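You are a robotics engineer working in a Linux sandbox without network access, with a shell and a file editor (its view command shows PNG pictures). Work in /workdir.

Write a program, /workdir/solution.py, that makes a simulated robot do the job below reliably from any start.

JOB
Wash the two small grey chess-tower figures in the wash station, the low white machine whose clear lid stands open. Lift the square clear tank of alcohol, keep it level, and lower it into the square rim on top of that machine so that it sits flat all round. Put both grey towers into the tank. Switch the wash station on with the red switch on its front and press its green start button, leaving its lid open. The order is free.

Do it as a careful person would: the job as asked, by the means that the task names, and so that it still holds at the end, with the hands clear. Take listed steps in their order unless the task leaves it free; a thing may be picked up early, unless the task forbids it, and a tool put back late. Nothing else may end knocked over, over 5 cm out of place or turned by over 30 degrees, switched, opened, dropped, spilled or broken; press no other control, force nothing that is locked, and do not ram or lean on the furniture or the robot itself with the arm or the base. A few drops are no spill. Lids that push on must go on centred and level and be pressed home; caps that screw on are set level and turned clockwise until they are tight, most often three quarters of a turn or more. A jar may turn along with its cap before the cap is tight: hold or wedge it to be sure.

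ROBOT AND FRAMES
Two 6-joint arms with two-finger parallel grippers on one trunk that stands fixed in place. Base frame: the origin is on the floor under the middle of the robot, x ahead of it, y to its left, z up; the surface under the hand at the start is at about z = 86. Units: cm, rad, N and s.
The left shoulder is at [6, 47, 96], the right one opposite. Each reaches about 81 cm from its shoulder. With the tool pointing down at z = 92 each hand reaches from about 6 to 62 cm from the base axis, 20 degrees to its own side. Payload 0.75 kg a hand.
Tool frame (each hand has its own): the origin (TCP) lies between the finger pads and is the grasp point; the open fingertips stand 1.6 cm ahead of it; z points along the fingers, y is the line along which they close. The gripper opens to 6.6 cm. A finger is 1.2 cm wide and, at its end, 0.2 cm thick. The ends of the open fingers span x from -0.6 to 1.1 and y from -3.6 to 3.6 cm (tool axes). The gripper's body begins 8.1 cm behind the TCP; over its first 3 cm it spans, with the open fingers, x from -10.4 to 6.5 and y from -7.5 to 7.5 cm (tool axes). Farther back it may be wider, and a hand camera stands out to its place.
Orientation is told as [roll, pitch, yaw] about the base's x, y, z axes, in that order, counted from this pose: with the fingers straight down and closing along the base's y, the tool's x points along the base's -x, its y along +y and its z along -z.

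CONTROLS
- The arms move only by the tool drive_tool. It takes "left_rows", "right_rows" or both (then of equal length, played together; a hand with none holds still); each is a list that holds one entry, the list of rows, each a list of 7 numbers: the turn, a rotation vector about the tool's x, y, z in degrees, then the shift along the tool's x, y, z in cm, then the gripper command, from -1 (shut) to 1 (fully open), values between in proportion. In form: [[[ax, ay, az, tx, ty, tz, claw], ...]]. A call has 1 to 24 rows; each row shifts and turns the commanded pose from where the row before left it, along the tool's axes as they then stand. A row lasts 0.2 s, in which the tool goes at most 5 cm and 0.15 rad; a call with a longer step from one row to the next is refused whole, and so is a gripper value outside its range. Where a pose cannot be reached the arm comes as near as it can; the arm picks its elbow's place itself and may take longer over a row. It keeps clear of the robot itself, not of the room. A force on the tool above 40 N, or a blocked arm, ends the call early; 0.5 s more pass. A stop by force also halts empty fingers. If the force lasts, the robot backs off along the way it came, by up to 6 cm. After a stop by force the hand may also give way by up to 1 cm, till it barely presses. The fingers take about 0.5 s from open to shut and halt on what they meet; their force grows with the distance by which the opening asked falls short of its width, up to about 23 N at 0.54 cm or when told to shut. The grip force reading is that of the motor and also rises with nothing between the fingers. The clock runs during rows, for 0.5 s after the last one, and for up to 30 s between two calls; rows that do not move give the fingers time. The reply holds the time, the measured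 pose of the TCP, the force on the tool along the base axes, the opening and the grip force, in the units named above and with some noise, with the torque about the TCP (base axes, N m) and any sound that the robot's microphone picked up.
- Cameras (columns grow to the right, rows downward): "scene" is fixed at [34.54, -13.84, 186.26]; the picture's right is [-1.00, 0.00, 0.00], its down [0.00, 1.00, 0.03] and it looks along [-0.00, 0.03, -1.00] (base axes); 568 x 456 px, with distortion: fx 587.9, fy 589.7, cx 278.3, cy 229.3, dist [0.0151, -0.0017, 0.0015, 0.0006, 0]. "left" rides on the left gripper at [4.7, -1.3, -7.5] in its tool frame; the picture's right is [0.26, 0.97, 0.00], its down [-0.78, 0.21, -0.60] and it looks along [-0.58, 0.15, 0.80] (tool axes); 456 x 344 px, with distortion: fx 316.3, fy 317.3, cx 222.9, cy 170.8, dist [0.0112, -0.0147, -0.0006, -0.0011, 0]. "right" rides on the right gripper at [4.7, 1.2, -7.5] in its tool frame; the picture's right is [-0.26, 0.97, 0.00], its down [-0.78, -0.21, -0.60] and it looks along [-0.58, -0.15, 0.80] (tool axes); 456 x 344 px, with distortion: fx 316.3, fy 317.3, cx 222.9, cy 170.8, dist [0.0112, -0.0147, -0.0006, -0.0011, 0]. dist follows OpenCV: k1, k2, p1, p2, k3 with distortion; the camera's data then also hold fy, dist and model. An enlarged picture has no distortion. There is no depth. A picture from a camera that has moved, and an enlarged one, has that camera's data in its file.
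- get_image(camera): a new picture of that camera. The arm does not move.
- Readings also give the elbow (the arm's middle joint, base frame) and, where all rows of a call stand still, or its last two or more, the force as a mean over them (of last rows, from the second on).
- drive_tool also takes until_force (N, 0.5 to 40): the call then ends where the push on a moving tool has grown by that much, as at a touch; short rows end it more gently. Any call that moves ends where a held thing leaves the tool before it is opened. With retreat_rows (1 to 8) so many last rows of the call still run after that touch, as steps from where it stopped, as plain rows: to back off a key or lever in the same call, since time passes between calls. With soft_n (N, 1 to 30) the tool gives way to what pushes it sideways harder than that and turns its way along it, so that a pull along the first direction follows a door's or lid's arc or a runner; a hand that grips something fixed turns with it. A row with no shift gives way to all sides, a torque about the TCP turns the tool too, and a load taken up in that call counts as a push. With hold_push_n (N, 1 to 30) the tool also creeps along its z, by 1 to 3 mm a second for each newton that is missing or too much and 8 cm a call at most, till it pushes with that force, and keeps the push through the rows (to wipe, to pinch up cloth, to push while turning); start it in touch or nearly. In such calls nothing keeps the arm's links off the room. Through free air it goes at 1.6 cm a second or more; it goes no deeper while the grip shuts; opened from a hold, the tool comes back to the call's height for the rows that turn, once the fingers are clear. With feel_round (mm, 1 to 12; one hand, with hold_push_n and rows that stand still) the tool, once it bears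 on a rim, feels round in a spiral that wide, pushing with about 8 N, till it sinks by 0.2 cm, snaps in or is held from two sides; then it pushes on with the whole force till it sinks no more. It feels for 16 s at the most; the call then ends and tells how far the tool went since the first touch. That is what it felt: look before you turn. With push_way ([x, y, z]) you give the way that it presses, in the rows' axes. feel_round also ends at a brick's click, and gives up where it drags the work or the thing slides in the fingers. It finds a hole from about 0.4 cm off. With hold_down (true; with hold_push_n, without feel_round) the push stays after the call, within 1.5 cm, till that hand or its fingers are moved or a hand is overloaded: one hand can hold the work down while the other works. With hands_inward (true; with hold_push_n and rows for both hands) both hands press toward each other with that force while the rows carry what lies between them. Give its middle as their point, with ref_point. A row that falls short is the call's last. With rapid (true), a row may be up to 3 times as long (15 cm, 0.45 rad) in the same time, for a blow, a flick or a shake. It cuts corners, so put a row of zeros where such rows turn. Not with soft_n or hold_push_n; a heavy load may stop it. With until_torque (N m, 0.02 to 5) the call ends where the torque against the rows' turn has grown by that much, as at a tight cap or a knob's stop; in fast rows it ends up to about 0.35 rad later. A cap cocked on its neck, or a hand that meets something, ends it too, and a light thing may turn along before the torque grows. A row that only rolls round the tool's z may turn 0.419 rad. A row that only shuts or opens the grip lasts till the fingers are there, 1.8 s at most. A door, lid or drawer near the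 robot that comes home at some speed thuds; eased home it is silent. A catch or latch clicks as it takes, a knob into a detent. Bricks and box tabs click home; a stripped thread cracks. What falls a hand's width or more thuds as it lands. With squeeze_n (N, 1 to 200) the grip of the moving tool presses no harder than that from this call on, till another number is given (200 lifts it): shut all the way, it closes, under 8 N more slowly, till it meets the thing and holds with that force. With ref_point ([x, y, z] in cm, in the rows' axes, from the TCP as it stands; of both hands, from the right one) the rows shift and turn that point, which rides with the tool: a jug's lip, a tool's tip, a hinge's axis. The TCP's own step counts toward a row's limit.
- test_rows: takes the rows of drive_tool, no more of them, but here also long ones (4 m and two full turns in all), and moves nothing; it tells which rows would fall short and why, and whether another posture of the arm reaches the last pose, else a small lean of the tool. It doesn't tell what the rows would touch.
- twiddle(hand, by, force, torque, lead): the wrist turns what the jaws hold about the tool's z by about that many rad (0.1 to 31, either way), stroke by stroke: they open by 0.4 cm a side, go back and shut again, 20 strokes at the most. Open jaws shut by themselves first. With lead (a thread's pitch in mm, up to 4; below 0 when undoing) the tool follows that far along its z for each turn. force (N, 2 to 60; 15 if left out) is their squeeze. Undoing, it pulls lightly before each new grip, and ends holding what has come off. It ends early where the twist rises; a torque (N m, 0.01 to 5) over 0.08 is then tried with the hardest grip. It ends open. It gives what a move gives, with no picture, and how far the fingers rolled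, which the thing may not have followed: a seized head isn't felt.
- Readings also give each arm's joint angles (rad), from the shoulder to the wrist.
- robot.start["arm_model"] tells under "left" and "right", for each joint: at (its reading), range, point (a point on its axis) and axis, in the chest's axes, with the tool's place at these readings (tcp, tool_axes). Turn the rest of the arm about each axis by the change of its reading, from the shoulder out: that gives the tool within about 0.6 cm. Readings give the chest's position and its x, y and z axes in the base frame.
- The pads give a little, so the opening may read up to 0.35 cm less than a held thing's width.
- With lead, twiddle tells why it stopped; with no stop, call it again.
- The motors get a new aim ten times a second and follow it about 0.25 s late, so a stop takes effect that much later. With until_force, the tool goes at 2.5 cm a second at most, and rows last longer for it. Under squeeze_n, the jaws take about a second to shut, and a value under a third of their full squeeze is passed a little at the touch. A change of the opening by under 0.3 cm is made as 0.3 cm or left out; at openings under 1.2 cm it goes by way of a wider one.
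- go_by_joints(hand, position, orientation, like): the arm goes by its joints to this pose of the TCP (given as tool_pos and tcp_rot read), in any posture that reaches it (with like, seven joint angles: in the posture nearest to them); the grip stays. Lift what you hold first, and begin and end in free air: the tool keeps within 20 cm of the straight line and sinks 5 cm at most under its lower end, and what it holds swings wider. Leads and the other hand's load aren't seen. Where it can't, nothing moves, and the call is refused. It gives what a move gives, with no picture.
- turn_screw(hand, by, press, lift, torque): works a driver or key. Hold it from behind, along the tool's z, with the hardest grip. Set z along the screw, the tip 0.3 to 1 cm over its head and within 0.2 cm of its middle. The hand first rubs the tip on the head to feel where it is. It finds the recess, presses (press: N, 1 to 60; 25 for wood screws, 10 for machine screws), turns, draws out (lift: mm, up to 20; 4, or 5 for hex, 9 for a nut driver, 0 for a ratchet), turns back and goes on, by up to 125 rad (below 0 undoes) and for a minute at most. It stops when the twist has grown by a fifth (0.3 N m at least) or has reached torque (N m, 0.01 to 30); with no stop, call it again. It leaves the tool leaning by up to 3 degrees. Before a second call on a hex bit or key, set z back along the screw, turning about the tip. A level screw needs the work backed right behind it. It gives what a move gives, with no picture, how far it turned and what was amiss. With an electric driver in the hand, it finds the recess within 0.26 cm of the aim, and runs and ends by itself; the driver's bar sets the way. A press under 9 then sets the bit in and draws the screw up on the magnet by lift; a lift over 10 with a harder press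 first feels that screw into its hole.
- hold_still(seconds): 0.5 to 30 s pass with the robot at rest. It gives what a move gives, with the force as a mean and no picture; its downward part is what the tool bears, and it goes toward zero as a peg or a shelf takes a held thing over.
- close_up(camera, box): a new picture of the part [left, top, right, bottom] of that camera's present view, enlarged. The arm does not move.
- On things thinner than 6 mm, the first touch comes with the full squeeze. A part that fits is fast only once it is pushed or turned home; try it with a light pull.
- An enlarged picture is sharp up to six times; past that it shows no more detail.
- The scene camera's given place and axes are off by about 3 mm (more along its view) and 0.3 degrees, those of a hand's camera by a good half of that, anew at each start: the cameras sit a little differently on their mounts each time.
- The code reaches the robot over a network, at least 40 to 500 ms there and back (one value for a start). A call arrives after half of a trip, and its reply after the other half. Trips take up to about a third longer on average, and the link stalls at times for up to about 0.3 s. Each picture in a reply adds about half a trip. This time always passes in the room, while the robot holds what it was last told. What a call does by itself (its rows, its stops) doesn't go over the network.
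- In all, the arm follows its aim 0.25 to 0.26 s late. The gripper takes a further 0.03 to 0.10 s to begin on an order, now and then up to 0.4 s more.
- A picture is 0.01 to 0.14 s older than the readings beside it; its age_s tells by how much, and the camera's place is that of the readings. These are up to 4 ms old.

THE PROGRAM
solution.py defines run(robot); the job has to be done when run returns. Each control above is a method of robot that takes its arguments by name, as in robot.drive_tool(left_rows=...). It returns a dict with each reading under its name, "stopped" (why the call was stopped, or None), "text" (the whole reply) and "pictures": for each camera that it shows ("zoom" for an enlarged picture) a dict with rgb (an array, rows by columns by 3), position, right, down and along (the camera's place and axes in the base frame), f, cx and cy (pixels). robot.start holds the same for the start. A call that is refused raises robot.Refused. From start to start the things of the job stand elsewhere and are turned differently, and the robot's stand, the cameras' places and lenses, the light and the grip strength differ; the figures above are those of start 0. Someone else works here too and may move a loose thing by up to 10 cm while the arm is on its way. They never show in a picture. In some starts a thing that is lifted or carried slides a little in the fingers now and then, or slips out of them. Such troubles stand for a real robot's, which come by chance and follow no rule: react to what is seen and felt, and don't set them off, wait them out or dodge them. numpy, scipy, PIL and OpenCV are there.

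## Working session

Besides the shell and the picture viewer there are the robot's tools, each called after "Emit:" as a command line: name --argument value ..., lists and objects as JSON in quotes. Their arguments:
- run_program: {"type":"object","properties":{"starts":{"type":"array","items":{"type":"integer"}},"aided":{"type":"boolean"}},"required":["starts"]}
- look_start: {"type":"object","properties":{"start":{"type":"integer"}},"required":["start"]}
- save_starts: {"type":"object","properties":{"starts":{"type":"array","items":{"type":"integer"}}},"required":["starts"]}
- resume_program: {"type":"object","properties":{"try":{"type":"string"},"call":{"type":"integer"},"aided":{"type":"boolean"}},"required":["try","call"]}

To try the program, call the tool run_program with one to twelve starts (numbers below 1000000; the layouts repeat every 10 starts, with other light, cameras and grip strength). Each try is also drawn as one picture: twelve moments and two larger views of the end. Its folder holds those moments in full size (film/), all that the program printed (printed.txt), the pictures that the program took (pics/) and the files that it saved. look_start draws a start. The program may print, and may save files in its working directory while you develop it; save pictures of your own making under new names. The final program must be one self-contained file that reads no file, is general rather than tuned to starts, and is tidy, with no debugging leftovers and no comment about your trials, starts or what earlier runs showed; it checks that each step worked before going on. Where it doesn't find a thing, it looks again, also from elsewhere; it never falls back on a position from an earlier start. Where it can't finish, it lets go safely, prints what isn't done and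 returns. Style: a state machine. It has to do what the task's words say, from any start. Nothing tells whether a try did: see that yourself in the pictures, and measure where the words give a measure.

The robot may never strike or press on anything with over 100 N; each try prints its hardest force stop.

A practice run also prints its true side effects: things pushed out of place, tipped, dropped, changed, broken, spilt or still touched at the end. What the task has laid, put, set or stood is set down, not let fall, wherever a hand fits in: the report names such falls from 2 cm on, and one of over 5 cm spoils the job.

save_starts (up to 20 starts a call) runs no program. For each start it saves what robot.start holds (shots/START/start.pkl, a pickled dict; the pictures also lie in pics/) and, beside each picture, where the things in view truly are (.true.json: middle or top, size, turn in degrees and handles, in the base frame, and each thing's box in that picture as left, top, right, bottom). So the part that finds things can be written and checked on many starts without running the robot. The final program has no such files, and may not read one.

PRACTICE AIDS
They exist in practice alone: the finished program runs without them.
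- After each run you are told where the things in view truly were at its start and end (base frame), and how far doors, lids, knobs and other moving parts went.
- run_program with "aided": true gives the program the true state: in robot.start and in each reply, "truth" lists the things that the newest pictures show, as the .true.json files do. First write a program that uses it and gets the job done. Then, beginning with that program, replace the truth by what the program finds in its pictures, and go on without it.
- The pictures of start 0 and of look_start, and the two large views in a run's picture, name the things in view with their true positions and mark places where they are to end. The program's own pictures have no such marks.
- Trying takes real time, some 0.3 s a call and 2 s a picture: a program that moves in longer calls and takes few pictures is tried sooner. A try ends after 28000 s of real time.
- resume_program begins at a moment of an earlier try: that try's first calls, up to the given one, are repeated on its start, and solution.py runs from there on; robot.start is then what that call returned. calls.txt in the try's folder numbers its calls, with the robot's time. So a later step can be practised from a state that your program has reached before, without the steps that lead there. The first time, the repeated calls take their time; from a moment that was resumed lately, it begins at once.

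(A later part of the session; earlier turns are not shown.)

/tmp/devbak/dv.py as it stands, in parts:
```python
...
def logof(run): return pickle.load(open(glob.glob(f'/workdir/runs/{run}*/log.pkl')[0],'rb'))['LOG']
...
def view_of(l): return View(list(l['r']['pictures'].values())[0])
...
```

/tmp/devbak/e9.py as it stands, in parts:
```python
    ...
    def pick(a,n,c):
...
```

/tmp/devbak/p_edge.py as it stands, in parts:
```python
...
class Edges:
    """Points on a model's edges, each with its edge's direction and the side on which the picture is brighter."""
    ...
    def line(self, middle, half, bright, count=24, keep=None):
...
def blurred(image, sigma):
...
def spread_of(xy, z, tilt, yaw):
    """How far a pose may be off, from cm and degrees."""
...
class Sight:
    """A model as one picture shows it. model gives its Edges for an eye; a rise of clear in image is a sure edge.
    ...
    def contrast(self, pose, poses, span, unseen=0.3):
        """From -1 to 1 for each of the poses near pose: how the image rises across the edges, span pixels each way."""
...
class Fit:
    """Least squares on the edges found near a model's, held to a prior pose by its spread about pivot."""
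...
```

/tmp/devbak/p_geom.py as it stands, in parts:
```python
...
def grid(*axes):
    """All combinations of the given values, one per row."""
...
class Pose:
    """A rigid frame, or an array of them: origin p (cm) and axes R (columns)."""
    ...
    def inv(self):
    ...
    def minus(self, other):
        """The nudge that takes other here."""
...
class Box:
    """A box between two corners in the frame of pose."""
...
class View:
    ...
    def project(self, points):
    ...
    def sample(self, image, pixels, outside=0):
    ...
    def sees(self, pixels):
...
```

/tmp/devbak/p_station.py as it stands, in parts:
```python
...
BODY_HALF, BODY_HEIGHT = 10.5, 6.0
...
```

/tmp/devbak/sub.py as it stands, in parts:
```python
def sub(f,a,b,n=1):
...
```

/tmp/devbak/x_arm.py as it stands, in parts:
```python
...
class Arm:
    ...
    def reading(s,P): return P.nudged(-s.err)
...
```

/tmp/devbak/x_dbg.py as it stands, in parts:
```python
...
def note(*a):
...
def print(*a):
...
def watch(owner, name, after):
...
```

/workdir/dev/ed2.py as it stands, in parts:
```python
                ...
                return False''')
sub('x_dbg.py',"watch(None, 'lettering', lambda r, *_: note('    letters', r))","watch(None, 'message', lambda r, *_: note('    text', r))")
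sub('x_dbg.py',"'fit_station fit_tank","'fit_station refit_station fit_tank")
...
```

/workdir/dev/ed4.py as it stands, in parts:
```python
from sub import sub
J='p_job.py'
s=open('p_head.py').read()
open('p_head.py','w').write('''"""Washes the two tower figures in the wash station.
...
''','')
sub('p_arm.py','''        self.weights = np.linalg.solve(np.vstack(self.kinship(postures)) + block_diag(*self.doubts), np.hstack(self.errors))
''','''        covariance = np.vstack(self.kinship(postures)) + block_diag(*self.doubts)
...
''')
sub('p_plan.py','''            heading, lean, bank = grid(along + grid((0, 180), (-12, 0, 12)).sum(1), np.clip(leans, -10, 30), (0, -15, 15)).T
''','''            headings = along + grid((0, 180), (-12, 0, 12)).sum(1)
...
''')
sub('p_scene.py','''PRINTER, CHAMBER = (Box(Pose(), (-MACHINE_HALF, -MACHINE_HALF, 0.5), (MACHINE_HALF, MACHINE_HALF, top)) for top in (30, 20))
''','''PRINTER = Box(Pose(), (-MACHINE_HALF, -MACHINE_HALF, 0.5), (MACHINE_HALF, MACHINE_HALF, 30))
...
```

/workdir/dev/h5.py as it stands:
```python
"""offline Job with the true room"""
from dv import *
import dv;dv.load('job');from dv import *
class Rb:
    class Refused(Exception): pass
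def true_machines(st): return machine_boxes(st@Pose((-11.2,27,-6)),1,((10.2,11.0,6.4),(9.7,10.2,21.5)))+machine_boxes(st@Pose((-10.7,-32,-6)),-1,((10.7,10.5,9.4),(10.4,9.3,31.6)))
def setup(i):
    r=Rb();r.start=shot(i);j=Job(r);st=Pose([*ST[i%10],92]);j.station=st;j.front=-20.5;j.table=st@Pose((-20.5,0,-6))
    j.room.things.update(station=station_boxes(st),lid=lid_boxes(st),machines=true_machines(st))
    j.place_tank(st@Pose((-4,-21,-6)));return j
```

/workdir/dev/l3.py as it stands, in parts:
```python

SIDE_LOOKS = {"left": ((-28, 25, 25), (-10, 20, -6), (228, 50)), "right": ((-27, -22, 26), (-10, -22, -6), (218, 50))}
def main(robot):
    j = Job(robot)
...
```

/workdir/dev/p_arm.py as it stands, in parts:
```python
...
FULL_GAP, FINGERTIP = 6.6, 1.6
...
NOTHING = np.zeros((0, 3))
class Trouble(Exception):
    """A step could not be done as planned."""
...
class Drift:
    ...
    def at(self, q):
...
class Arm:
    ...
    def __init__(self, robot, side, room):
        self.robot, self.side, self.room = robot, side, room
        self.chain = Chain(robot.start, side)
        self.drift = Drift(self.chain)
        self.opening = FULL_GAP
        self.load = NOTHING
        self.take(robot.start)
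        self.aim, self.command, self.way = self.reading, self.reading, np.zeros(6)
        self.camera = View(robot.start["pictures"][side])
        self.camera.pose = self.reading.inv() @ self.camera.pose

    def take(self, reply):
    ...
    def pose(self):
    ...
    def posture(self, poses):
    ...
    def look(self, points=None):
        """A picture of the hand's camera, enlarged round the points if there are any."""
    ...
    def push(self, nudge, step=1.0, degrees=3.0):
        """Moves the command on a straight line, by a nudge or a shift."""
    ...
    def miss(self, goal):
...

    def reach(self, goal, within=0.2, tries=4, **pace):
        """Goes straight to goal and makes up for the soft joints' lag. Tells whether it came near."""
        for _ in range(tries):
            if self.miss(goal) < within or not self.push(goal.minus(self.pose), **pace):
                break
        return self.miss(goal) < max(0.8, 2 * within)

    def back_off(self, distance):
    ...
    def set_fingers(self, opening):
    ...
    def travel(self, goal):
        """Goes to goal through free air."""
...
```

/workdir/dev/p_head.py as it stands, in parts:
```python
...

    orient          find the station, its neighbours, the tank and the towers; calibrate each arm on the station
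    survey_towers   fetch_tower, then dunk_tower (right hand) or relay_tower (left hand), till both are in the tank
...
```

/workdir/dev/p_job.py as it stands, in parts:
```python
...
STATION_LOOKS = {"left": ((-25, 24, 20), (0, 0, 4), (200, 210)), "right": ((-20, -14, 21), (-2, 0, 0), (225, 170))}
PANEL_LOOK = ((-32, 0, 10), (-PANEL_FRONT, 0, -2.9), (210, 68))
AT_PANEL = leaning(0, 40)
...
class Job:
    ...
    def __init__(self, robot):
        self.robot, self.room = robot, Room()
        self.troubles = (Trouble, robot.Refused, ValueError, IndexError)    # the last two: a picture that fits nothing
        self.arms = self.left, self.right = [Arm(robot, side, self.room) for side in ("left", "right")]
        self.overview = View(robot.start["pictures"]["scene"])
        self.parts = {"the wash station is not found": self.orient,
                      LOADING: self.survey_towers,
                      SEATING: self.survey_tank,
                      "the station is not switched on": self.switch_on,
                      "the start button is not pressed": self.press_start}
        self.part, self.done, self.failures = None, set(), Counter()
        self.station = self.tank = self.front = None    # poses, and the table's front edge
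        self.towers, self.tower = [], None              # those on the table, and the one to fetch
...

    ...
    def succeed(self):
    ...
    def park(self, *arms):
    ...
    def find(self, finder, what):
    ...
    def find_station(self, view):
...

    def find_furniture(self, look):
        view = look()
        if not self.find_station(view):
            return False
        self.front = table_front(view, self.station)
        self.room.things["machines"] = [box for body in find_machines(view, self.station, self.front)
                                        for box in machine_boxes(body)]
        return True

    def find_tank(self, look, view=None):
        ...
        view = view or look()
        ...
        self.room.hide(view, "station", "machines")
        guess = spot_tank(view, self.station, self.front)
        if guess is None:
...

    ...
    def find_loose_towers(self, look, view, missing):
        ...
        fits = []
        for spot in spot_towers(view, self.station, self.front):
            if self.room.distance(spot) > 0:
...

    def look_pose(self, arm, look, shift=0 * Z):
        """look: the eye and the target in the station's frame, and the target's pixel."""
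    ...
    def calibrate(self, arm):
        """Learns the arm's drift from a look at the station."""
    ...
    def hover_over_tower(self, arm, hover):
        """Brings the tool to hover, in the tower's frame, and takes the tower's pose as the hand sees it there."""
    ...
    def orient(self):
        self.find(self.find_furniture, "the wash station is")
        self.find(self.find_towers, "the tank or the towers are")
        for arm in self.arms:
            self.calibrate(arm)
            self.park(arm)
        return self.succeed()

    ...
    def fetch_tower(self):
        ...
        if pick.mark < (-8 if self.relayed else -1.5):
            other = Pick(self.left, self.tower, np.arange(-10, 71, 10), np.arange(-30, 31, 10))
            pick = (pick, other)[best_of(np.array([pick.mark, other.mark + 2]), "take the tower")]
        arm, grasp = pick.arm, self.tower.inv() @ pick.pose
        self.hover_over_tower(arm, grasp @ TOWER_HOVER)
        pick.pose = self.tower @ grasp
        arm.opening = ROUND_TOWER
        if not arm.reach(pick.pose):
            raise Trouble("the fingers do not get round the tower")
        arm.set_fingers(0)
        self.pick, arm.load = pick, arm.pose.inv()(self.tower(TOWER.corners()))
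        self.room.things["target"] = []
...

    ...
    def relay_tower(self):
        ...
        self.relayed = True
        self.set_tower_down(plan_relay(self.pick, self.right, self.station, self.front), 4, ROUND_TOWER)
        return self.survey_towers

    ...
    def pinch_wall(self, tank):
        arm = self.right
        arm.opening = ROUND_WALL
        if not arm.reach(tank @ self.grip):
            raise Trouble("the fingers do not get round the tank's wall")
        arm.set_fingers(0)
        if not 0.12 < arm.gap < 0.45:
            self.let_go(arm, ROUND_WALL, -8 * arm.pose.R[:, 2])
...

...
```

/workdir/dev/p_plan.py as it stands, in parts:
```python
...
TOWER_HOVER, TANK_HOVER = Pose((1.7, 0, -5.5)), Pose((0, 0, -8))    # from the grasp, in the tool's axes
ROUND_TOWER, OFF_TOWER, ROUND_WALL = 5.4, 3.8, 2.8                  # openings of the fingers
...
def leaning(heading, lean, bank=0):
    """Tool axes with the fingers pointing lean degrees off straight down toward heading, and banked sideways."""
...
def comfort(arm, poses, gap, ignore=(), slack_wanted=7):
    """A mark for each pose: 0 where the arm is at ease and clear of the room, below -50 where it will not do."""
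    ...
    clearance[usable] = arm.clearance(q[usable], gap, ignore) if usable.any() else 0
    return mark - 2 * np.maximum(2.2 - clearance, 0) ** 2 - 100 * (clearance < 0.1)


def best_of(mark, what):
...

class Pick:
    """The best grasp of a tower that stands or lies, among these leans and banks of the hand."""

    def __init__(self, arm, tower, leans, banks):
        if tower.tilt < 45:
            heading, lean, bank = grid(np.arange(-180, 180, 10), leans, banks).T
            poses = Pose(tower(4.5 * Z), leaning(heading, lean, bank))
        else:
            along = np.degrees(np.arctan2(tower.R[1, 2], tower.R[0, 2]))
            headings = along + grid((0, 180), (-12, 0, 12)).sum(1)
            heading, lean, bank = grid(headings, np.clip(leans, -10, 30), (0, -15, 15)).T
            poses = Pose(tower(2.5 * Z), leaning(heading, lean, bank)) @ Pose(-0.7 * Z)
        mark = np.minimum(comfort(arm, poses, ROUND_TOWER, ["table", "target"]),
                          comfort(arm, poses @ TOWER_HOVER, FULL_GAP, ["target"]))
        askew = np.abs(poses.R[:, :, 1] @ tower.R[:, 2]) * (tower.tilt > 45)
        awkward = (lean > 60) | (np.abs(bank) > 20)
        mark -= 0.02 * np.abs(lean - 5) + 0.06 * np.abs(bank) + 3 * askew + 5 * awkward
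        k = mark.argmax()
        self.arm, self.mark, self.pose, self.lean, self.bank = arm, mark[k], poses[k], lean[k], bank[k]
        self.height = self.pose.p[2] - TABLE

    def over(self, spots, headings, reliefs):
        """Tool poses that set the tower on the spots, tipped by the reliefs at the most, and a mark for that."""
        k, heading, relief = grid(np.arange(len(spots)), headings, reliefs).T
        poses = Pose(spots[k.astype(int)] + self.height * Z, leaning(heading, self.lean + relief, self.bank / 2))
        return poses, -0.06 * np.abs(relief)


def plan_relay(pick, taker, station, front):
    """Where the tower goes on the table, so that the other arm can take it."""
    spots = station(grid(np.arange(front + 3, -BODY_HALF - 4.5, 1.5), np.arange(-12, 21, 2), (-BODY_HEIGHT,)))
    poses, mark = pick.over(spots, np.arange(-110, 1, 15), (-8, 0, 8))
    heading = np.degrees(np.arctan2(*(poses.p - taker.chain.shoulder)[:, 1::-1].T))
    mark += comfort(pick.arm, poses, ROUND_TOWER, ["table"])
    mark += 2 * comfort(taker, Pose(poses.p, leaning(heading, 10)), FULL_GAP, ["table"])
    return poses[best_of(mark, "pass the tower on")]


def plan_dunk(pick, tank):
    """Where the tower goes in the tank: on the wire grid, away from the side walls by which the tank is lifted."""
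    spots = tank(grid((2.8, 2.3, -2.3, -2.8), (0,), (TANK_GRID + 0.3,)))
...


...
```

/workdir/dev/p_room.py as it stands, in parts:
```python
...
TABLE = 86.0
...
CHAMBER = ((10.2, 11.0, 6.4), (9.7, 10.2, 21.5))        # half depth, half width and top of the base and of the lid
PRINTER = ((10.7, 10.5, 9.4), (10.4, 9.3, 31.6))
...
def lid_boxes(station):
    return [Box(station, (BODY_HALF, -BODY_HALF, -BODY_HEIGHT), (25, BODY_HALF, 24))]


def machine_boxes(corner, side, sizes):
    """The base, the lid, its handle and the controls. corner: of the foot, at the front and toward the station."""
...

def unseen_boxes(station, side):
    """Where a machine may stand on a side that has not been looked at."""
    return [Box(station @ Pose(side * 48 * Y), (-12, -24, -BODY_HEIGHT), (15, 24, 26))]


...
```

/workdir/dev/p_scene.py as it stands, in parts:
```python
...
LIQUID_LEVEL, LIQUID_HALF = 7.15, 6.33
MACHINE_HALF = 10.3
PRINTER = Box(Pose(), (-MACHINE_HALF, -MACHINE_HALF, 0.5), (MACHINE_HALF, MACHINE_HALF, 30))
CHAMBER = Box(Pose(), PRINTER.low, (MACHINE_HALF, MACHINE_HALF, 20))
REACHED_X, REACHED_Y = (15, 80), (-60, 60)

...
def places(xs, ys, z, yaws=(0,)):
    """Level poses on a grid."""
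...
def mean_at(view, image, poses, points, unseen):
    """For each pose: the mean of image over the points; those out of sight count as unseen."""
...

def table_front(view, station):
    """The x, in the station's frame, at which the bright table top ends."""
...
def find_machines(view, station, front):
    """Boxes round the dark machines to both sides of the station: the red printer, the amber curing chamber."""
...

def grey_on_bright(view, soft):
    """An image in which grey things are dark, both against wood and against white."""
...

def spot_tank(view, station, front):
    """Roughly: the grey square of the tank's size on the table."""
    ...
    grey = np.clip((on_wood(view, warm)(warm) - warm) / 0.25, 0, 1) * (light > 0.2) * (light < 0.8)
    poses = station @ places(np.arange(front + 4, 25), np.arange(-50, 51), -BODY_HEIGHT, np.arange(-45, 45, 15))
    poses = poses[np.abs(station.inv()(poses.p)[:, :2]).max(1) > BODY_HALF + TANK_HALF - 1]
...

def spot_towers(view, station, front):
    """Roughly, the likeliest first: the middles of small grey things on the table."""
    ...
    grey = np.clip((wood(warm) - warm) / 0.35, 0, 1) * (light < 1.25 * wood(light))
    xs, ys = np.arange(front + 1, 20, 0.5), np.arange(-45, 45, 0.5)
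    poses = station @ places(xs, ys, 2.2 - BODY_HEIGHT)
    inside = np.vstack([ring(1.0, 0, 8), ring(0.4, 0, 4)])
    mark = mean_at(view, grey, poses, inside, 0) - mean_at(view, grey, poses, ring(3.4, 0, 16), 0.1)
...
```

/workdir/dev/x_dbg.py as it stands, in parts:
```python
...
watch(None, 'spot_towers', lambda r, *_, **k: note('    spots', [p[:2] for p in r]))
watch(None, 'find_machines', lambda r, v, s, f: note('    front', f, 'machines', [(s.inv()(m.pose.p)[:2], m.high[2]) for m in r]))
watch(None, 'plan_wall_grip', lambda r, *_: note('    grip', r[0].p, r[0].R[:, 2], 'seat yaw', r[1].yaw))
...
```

View /workdir/dev/m.png

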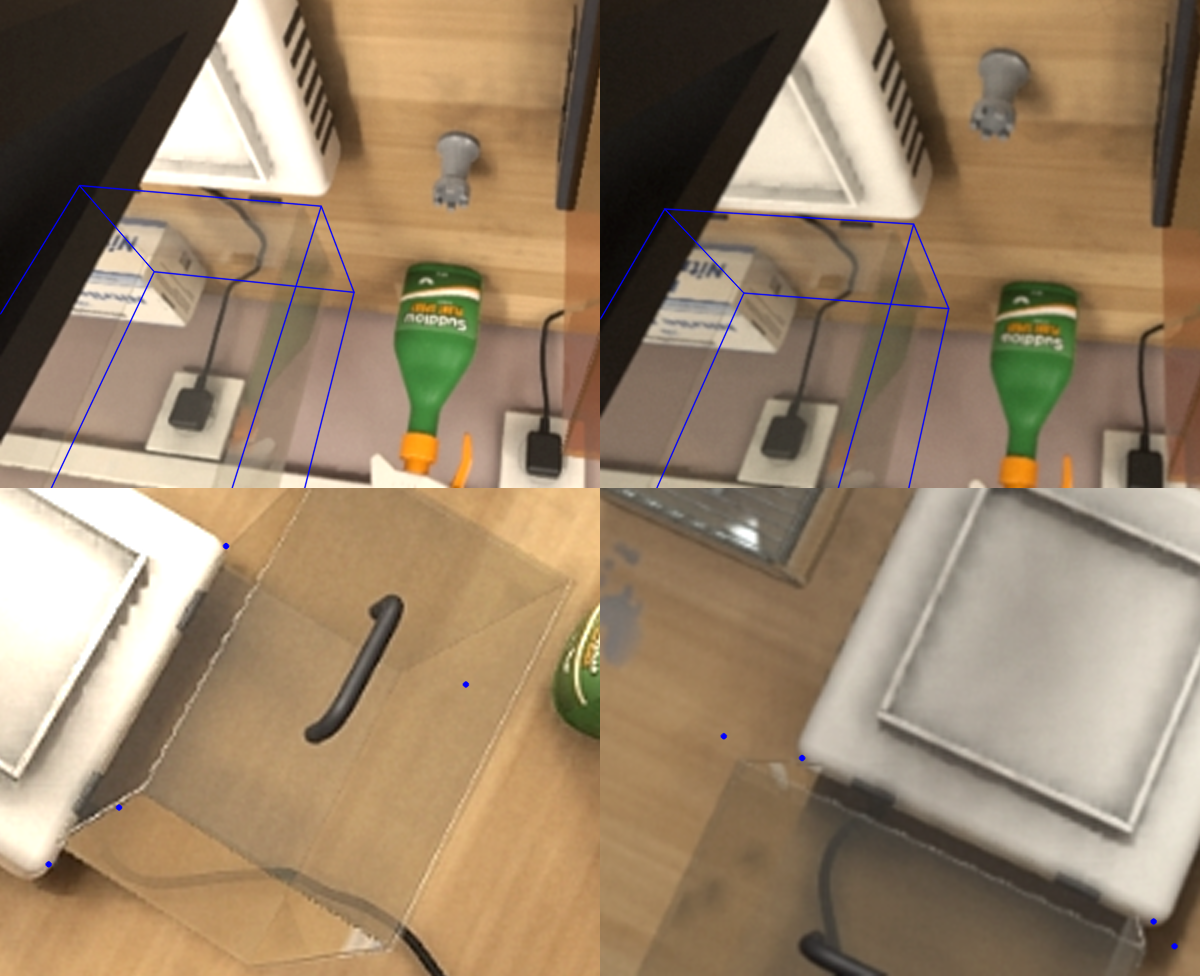

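```bash
cd /workdir/dev; cat > /tmp/e.py <<'E'
import sys,re;sys.path.insert(0,'/workdir/dev')
from sub import sub
sub('p_room.py','Box(station, (BODY_HALF, -BODY_HALF, -BODY_HEIGHT), (25, BODY_HALF, 24))','Box(station, (BODY_HALF, -9.2, 0), (25, 9.2, 24))')
# ---- scene
s=open('p_scene.py').read()
a=s.index('MACHINE_HALF = ');b=s.index('REACHED_X, REACHED_Y =');s=s[:a]+s[b:]
a=s.index('def table_front(');b=s.index('def grey_on_bright(')
s=s[:a]+'''def find_table(view, station):
    """A frame on the table, at the edge before the station where its bright top ends."""
    xs = np.arange(-45, -12, 0.5)
    pixels = view.project(station(places(xs, np.arange(-30, 31), -BODY_HEIGHT).p)).reshape(len(xs), -1, 2)
    light, seen = np.log(view.sample(blurred(view.rgb[..., 0], 1.0), pixels) + 12), view.sees(pixels)
    rise = np.clip(light[3:] - light[:-3], -0.5, 0.5) * (seen[3:] & seen[:-3])
    front = xs[np.flatnonzero(rise.mean(1) > 0.6 * rise.mean(1).max())[-1]] + 0.5
    return station @ Pose((front, 0, -BODY_HEIGHT))


def find_machine(view, table, side):
    """Boxes round the machine on that side of the station, by the corner of its black foot, or None.
    The curing chamber has an amber lid, the taller printer a red one."""
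    foot = Edges().line(5.5 * side * Y + 0.4 * Z, 4 * Y, -X, 16).line(10 * X + 0.4 * Z, 8.5 * X, -side * Y, 24)
    r, g, b = np.log(blurred(view.rgb, 0.8) + 12).transpose(2, 0, 1)
    corners = table @ places(np.arange(2, 25, 0.3), side * np.arange(13, 45, 0.3), 0)
    mark = Sight(view, r, lambda eye: foot, 1.0).contrast(table @ Pose((10, side * 28, 0)), corners, 4, 0)
    if mark.max() < 0.45:
        return None
    corner = corners[mark.argmax()]
    corner = Fit([Sight(view, r, lambda eye: foot, 0.08)], corner, corner, spread_of(0.5, 0.01, 0.01, 0.5),
                 corner.p, (5, 4)).pose
    amber = np.float32((g - b > 0.9) & (r - g < 1.0))
    lid = grid(np.arange(1, 20), [side], np.arange(10, 20))
    return machine_boxes(corner, side, CHAMBER if mean_at(view, amber, corner, lid, 0) > 0.2 else PRINTER)


'''+s[b:]
open('p_scene.py','w').write(s)
sub('p_scene.py','def spot_tank(view, station, front):','def spot_tank(view, table, station):')
sub('p_scene.py','poses = station @ places(np.arange(front + 4, 25), np.arange(-50, 51), -BODY_HEIGHT, np.arange(-45, 45, 15))','poses = table @ places(np.arange(4, 45), np.arange(-50, 51), 0, np.arange(-45, 45, 15))')
sub('p_scene.py','def spot_towers(view, station, front):','def spot_towers(view, table):')
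sub('p_scene.py','''    xs, ys = np.arange(front + 1, 20, 0.5), np.arange(-45, 45, 0.5)
    poses = station @ places(xs, ys, 2.2 - BODY_HEIGHT)
''','''    poses = table @ places(np.arange(1, 42, 0.5), np.arange(-45, 45, 0.5), 2.2)
''')
# ---- plan
s=open('p_plan.py').read()
a=s.index('class Pick:');b=s.index('def plan_dunk(')
s=s[:a]+'''class Pick:
    """The best grasp of a tower that stands or lies, among these leans and banks of the hand."""

    def __init__(self, arm, tower, leans, banks):
        if tower.tilt < 45:
            middle, depth, angles = tower(4.5 * Z), Pose(), grid(np.arange(-180, 181, 10), leans, banks)
        else:
            headings = np.degrees(np.arctan2(tower.R[1, 2], tower.R[0, 2])) + grid((0, 180), (-12, 0, 12)).sum(1)
            middle, depth = tower(2.5 * Z), Pose(-0.7 * Z)
            angles = grid(headings, np.clip(leans, -10, 30), (0, -15, 15))
        bounds = angles.min(0), angles.max(0)
        for step in (5, 2.5, 0):
            heading, lean, bank = angles.T
            poses = Pose(middle, leaning(heading, lean, bank)) @ depth
            hovers = Pose(middle, leaning(heading, lean - np.clip(lean / 2 - 25, 0, 10), bank)) @ depth @ TOWER_HOVER
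            mark = np.minimum(comfort(arm, poses, ROUND_TOWER, ["table", "target"]),
                              comfort(arm, hovers, FULL_GAP, ["target"]))
            askew = np.abs(poses.R[:, :, 1] @ tower.R[:, 2]) * (tower.tilt > 45)
            awkward = np.maximum(lean - 55, 0) + np.maximum(np.abs(bank) - 20, 0)
            mark -= 0.02 * np.abs(lean - 5) + 0.06 * np.abs(bank) + 3 * askew + 0.15 * awkward
            best = np.argsort(-mark)[:4]
            angles = np.clip(angles[best, None] + step * grid(*[(-1, 0, 1)] * 3), *bounds).reshape(-1, 3)
        k = best[0]
        self.arm, self.mark, self.lean, self.bank = arm, mark[k], lean[k], bank[k]
        self.pose, self.hover, self.height = poses[k], hovers[k], poses.p[k, 2] - TABLE

    def over(self, spots, headings, reliefs):
        """Tool poses that set the tower on the spots, tipped by the reliefs at the most, and a mark for that."""
        k, heading, relief, tip = grid(np.arange(len(spots)), headings, reliefs, (0, np.clip(self.bank, -10, 10))).T
        poses = Pose(spots[k.astype(int)] + self.height * Z, leaning(heading, self.lean + relief, self.bank - tip))
        return poses, -0.06 * np.hypot(relief, tip)


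def plan_relay(pick, taker, table):
    """Where the tower goes on the table, so that the other arm can take it."""
    spots = table(grid((3, 4.5), np.arange(-12, 21, 2), (0,)))
    poses, mark = pick.over(spots, np.arange(-110, 1, 15), (-8, 0, 8))
    heading = np.degrees(np.arctan2(*(poses.p - taker.chain.shoulder)[:, 1::-1].T))
    mark += comfort(pick.arm, poses, ROUND_TOWER, ["table"])
    mark += 2 * comfort(taker, Pose(poses.p, leaning(heading, 10)), FULL_GAP, ["table"])
    return poses[best_of(mark, "pass the tower on")]


'''+s[b:]
open('p_plan.py','w').write(s)
sub('p_plan.py','''    return mark - 2 * np.maximum(2.2 - clearance, 0) ** 2 - 100 * (clearance < 0.1)''','''    for snag in arm.snags:
        mark -= 8 * np.exp(-((q - snag) ** 2).sum(-1) / 0.3 ** 2)
    return mark - 2 * np.maximum(2.2 - clearance, 0) ** 2 - 100 * (clearance < -0.6)''')
# ---- arm
sub('p_arm.py','''        self.load = NOTHING
        self.take(robot.start)''','''        self.load = NOTHING
        self.snags = []     # postures on the way to which the arm met something
        self.take(robot.start)''')
sub('p_arm.py','''    def reach(self, goal, within=0.2, tries=4, **pace):
        """Goes straight to goal and makes up for the soft joints' lag. Tells whether it came near."""
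        for _ in range(tries):
            if self.miss(goal) < within or not self.push(goal.minus(self.pose), **pace):
                break
        return self.miss(goal) < max(0.8, 2 * within)
''','''    def held_off(self):
        """Tells whether something holds the hand up or aside; in free air it only sags."""
        lag = self.reading.p - self.aim.p
        return lag[2] > 1.0 or np.hypot(*lag[:2]) > 1.6

    def reach(self, goal, within=0.2, tries=4, **pace):
        """Goes straight to goal and makes up for the soft joints' lag. Tells whether it came near."""
        for _ in range(tries):
            if self.miss(goal) < within or not self.push(goal.minus(self.pose), **pace) or self.held_off():
                break
        return self.miss(goal) < max(0.8, 2 * within)

    def close_in(self, goal, opening, what):
        """Puts the fingers round something and shuts them."""
        self.opening, start = opening, self.aim
        if not self.reach(goal):
            self.snags.append(self.posture(goal))
            self.push(start.minus(self.aim))
            raise Trouble(f"the fingers do not get round {what}")
        self.set_fingers(0)
''')
# ---- job
sub('p_job.py','''PANEL_LOOK = ''','''SIDE_LOOKS = {"left": ((-28, 25, 25), (-10, 20, -6), (228, 50)), "right": ((-27, -22, 26), (-10, -22, -6), (218, 50))}
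PANEL_LOOK = ''')
sub('p_job.py','''        self.station = self.tank = self.front = None    # poses, and the table's front edge''','''        self.station = self.table = self.tank = None    # poses''')
sub('p_job.py','''    def find_furniture(self, look):
        view = look()
        if not self.find_station(view):
            return False
        self.front = table_front(view, self.station)
        self.room.things["machines"] = [box for body in find_machines(view, self.station, self.front)
                                        for box in machine_boxes(body)]
        return True
''','''    def find_workplace(self, look):
        view = look()
        if not self.find_station(view):
            return False
        self.table = find_table(view, self.station)
        self.room.things["unseen"] = unseen_boxes(self.station)
        return True

    def find_neighbour(self, arm):
        """Boxes round the machine on that arm's side of the station."""
        for shift in (0 * Z, 3 * Z - 2 * X):
            arm.travel(self.look_pose(arm, SIDE_LOOKS[arm.side], shift))
            boxes = find_machine(arm.look(), self.table, 1 if arm is self.left else -1)
            if boxes:
                return boxes
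        return []
''')
sub('p_room.py','''def unseen_boxes(station, side):
    """Where a machine may stand on a side that has not been looked at."""
    return [Box(station @ Pose(side * 48 * Y), (-12, -24, -BODY_HEIGHT), (15, 24, 26))]
''','''def unseen_boxes(station):
    """Where things may stand before the sides have been looked at: low ones anywhere, machines farther out."""
    return [Box(station, (-20, -70, -BODY_HEIGHT), (15, 70, 4))] + [
        Box(station @ Pose(side * 48 * Y), (-12, -24, 0), (15, 24, 26)) for side in (1, -1)]
''')
sub('p_job.py','spot_tank(view, self.station, self.front)','spot_tank(view, self.table, self.station)')
sub('p_job.py','spot_towers(view, self.station, self.front)','spot_towers(view, self.table)')
sub('p_job.py','plan_relay(self.pick, self.right, self.station, self.front)','plan_relay(self.pick, self.right, self.table)')
sub('p_job.py','''        self.find(self.find_furniture, "the wash station is")
        self.find(self.find_towers, "the tank or the towers are")
        for arm in self.arms:
            self.calibrate(arm)
            self.park(arm)
        return self.succeed()''','''        self.find(self.find_workplace, "the wash station is")
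        machines = []
        for arm in self.arms:
            self.calibrate(arm)
            machines += self.find_neighbour(arm)
            self.park(arm)
        self.room.things.update(machines=machines, unseen=[])
        return self.succeed()''')
sub('p_job.py','np.arange(-10, 71, 10), np.arange(-30, 31, 10))','np.arange(-10, 71, 10), np.arange(-40, 41, 10))')
sub('p_job.py','''        self.hover_over_tower(arm, grasp @ TOWER_HOVER)
        pick.pose = self.tower @ grasp
        arm.opening = ROUND_TOWER
        if not arm.reach(pick.pose):
            raise Trouble("the fingers do not get round the tower")
        arm.set_fingers(0)
''','''        self.hover_over_tower(arm, self.tower.inv() @ pick.hover)
        pick.pose = self.tower @ grasp
        arm.close_in(pick.pose, ROUND_TOWER, "the tower")
''')
sub('p_job.py','''        arm.opening = ROUND_WALL
        if not arm.reach(tank @ self.grip):
            raise Trouble("the fingers do not get round the tank's wall")
        arm.set_fingers(0)
''','''        arm.close_in(tank @ self.grip, ROUND_WALL, "the tank's wall")
''')
sub('p_head.py','find the station, its neighbours, the tank and the towers; calibrate each arm on the station','find the station, calibrate each arm on it, and find the machines that stand beside it')
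sub('x_dbg.py',"""watch(None, 'find_machines', lambda r, v, s, f: note('    front', f, 'machines', [(s.inv()(m.pose.p)[:2], m.high[2]) for m in r]))""","""watch(None, 'find_machine', lambda r, v, t, s: note('    machine', r and (t.inv()(r[0].pose.p)[:2], r[1].high[2])))""")
E
python /tmp/e.py; cat > m1.py <<'E'
"""find_machine on the side looks of run 029"""
from h5 import *
for f in sorted(glob.glob('/workdir/runs/029_*')):
    for l in logof(f.split('/')[-1]):
        if 'meta' not in l: continue
        m=l['meta'];v=view_of(l);v.pose=Pose(*m['cam']);v.free=m['free'];S=Pose(*m['station']);side=1 if l['kw']['camera']=='left' else -1
        T=S@Pose((m['front'],0,-6));t0=time.time();B=find_machine(v,T,side)
        foot = Edges().line(5.5 * side * Y + 0.4 * Z, 4 * Y, -X, 16).line(10 * X + 0.4 * Z, 8.5 * X, -side * Y, 24)
        r, g, b = np.log(blurred(v.rgb, 0.8) + 12).transpose(2, 0, 1)
        C = T @ places(np.arange(2, 25, 0.3), side * np.arange(13, 45, 0.3), 0)
        mark = Sight(v, r, lambda eye: foot, 1.0).contrast(T @ Pose((10, side * 28, 0)), C, 4, 0);c=C[mark.argmax()]
        far=np.abs((C.p-c.p)[:,1])>1.5
        px=v.project(c(grid(np.arange(1, 20), [side], np.arange(10, 20))));ok=v.sees(px)
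        pc=lambda im:np.percentile(v.sample(im,px[ok]),(10,50,90)) if ok.any() else 0
        print(f[-3:],side,'mark %.2f next %.2f'%(mark.max(),mark[far].max()),B and (S.inv()(B[0].pose.p)[:2]-((-1,38) if side>0 else (0,-42.5)),B[1].high[2]),'lid seen %.2f'%ok.mean(),'g-b',pc(g-b),'r-g',pc(r-g))
E
python m1.py
```

```text
101 1 mark 0.53 next 0.27 (array([ 0.57, -0.5 ]), np.float64(31.8)) lid seen 0.92 g-b [0.15 0.38 0.42] r-g [0.22 0.3  0.32]
101 -1 mark 0.59 next 0.28 (array([0.32, 0.42]), np.float64(31.8)) lid seen 0.72 g-b [-0.06  0.06  0.37] r-g [0.14 0.25 0.37]
106 1 mark 0.51 next 0.29 (array([ 0.84, -0.62]), np.float64(31.8)) lid seen 0.77 g-b [0.18 0.42 0.45] r-g [0.27 0.34 0.37]
106 -1 mark 0.58 next 0.28 (array([0.07, 0.04]), np.float64(31.8)) lid seen 0.63 g-b [-0.    0.1   0.39] r-g [0.15 0.23 0.38]
123 1 mark 0.52 next 0.28 (array([ 0.48, -0.47]), np.float64(31.8)) lid seen 0.96 g-b [0.22 0.46 0.63] r-g [0.27 0.34 0.38]
123 -1 mark 0.57 next 0.28 (array([ 0.79, -0.45]), np.float64(31.8)) lid seen 0.67 g-b [-0.01  0.1   0.4 ] r-g [0.18 0.25 0.37]
130 1 mark 0.57 next 0.27 (array([ 0.8 , -0.82]), np.float64(31.8)) lid seen 0.88 g-b [0.15 0.39 0.42] r-g [0.23 0.29 0.33]
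130 -1 mark 0.60 next 0.28 (array([0.33, 0.38]), np.float64(31.8)) lid seen 0.76 g-b [-0.05  0.09  0.36] r-g [0.1  0.22 0.32]
140 1 mark 0.56 next 0.29 (array([ 0.69, -0.42]), np.float64(31.8)) lid seen 0.86 g-b [0.14 0.37 0.41] r-g [0.24 0.29 0.33]
140 -1 mark 0.57 next 0.27 (array([0.33, 0.57]), np.float64(31.8)) lid seen 0.74 g-b [-0.11  0.03  0.34] r-g [0.14 0.27 0.45]
148 1 mark 0.52 next 0.30 (array([ 0.51, -0.63]), np.float64(31.8)) lid seen 0.96 g-b [0.17 0.42 0.59] r-g [0.28 0.34 0.38]
148 -1 mark 0.58 next 0.28 (array([ 0.4 , -0.16]), np.float64(31.8)) lid seen 0.66 g-b [-0.    0.1   0.39] r-g [0.14 0.25 0.34]
153 1 mark 0.54 next 0.30 (array([ 0.44, -0.28]), np.float64(31.8)) lid seen 0.96 g-b [0.17 0.39 0.92] r-g [0.28 0.36 0.4 ]
153 -1 mark 0.59 next 0.28 (array([ 0.4, -0.1]), np.float64(31.8)) lid seen 0.67 g-b [-0.08  0.04  0.35] r-g [0.14 0.24 0.42]
```

```bash
cd /workdir/dev; ls; wc -l p_*.py
```

```text
a1.py
a2.py
a3.py
a4.py
a5.py
a6.py
b1.py
b2.py
b3.py
b4.py
b4b.py
b5.py
build.py
c1.py
c10.py
c11.py
c12.py
c13.py
c14.py
c15.py
c16.py
c2.py
c3.py
c4.py
c5.py
c6.py
c7.py
c8.py
c9.py
d1.py
d2.py
d3.py
d4.py
d5.py
d6.py
d7.py
dv.py
e1.py
e2.py
e3.py
e4.py
e5.py
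e6.py
e7.py
e8.py
e9.py
ed1.py
ed2.py
ed3.py
ed4.py
f1.py
f2.py
f3.py
f4.py
f5.py
fits.pkl
fs.py
g1.py
g2.py
h1.py
h2.py
h3.py
h4.py
h5.py
h6.py
h7.py
i1.py
i2.py
i3.py
i4.py
i5.py
i6.py
j1.py
j2.py
j3.py
j4.py
j5.py
j6.py
j7.py
j8.py
j9.py
k1.py
k2.py
k3.py
k4.py
k5.py
kin0.py
l1.py
l2.py
l3.py
l4.py
l5.py
l6.py
l7.py
l8.py
l9.py
lib0.py
m.png
m1.png
m1.py
mkfault.py
mkrim.py
mont.py
nts.py
old
p_arm.py
p_edge.py
p_geom.py
p_head.py
p_job.py
p_panel.py
p_plan.py
p_room.py
p_scene.py
p_station.py
p_tank.py
pf.pkl
rim.pkl
rp.py
scenes0.png
scenes1.png
scenes2.png
scenes3.png
st.sh
sub.py
tankset.pkl
towerhand.pkl
towerzoom.pkl
v0.py
x_arm.py
x_base.py
x_dbg.py
x_fault.py
x_log.py
  322 p_arm.py
  156 p_edge.py
  164 p_geom.py
   21 p_head.py
  590 p_job.py
   69 p_panel.py
  110 p_plan.py
   65 p_room.py
  200 p_scene.py
   63 p_station.py
   75 p_tank.py
 1835 total
```

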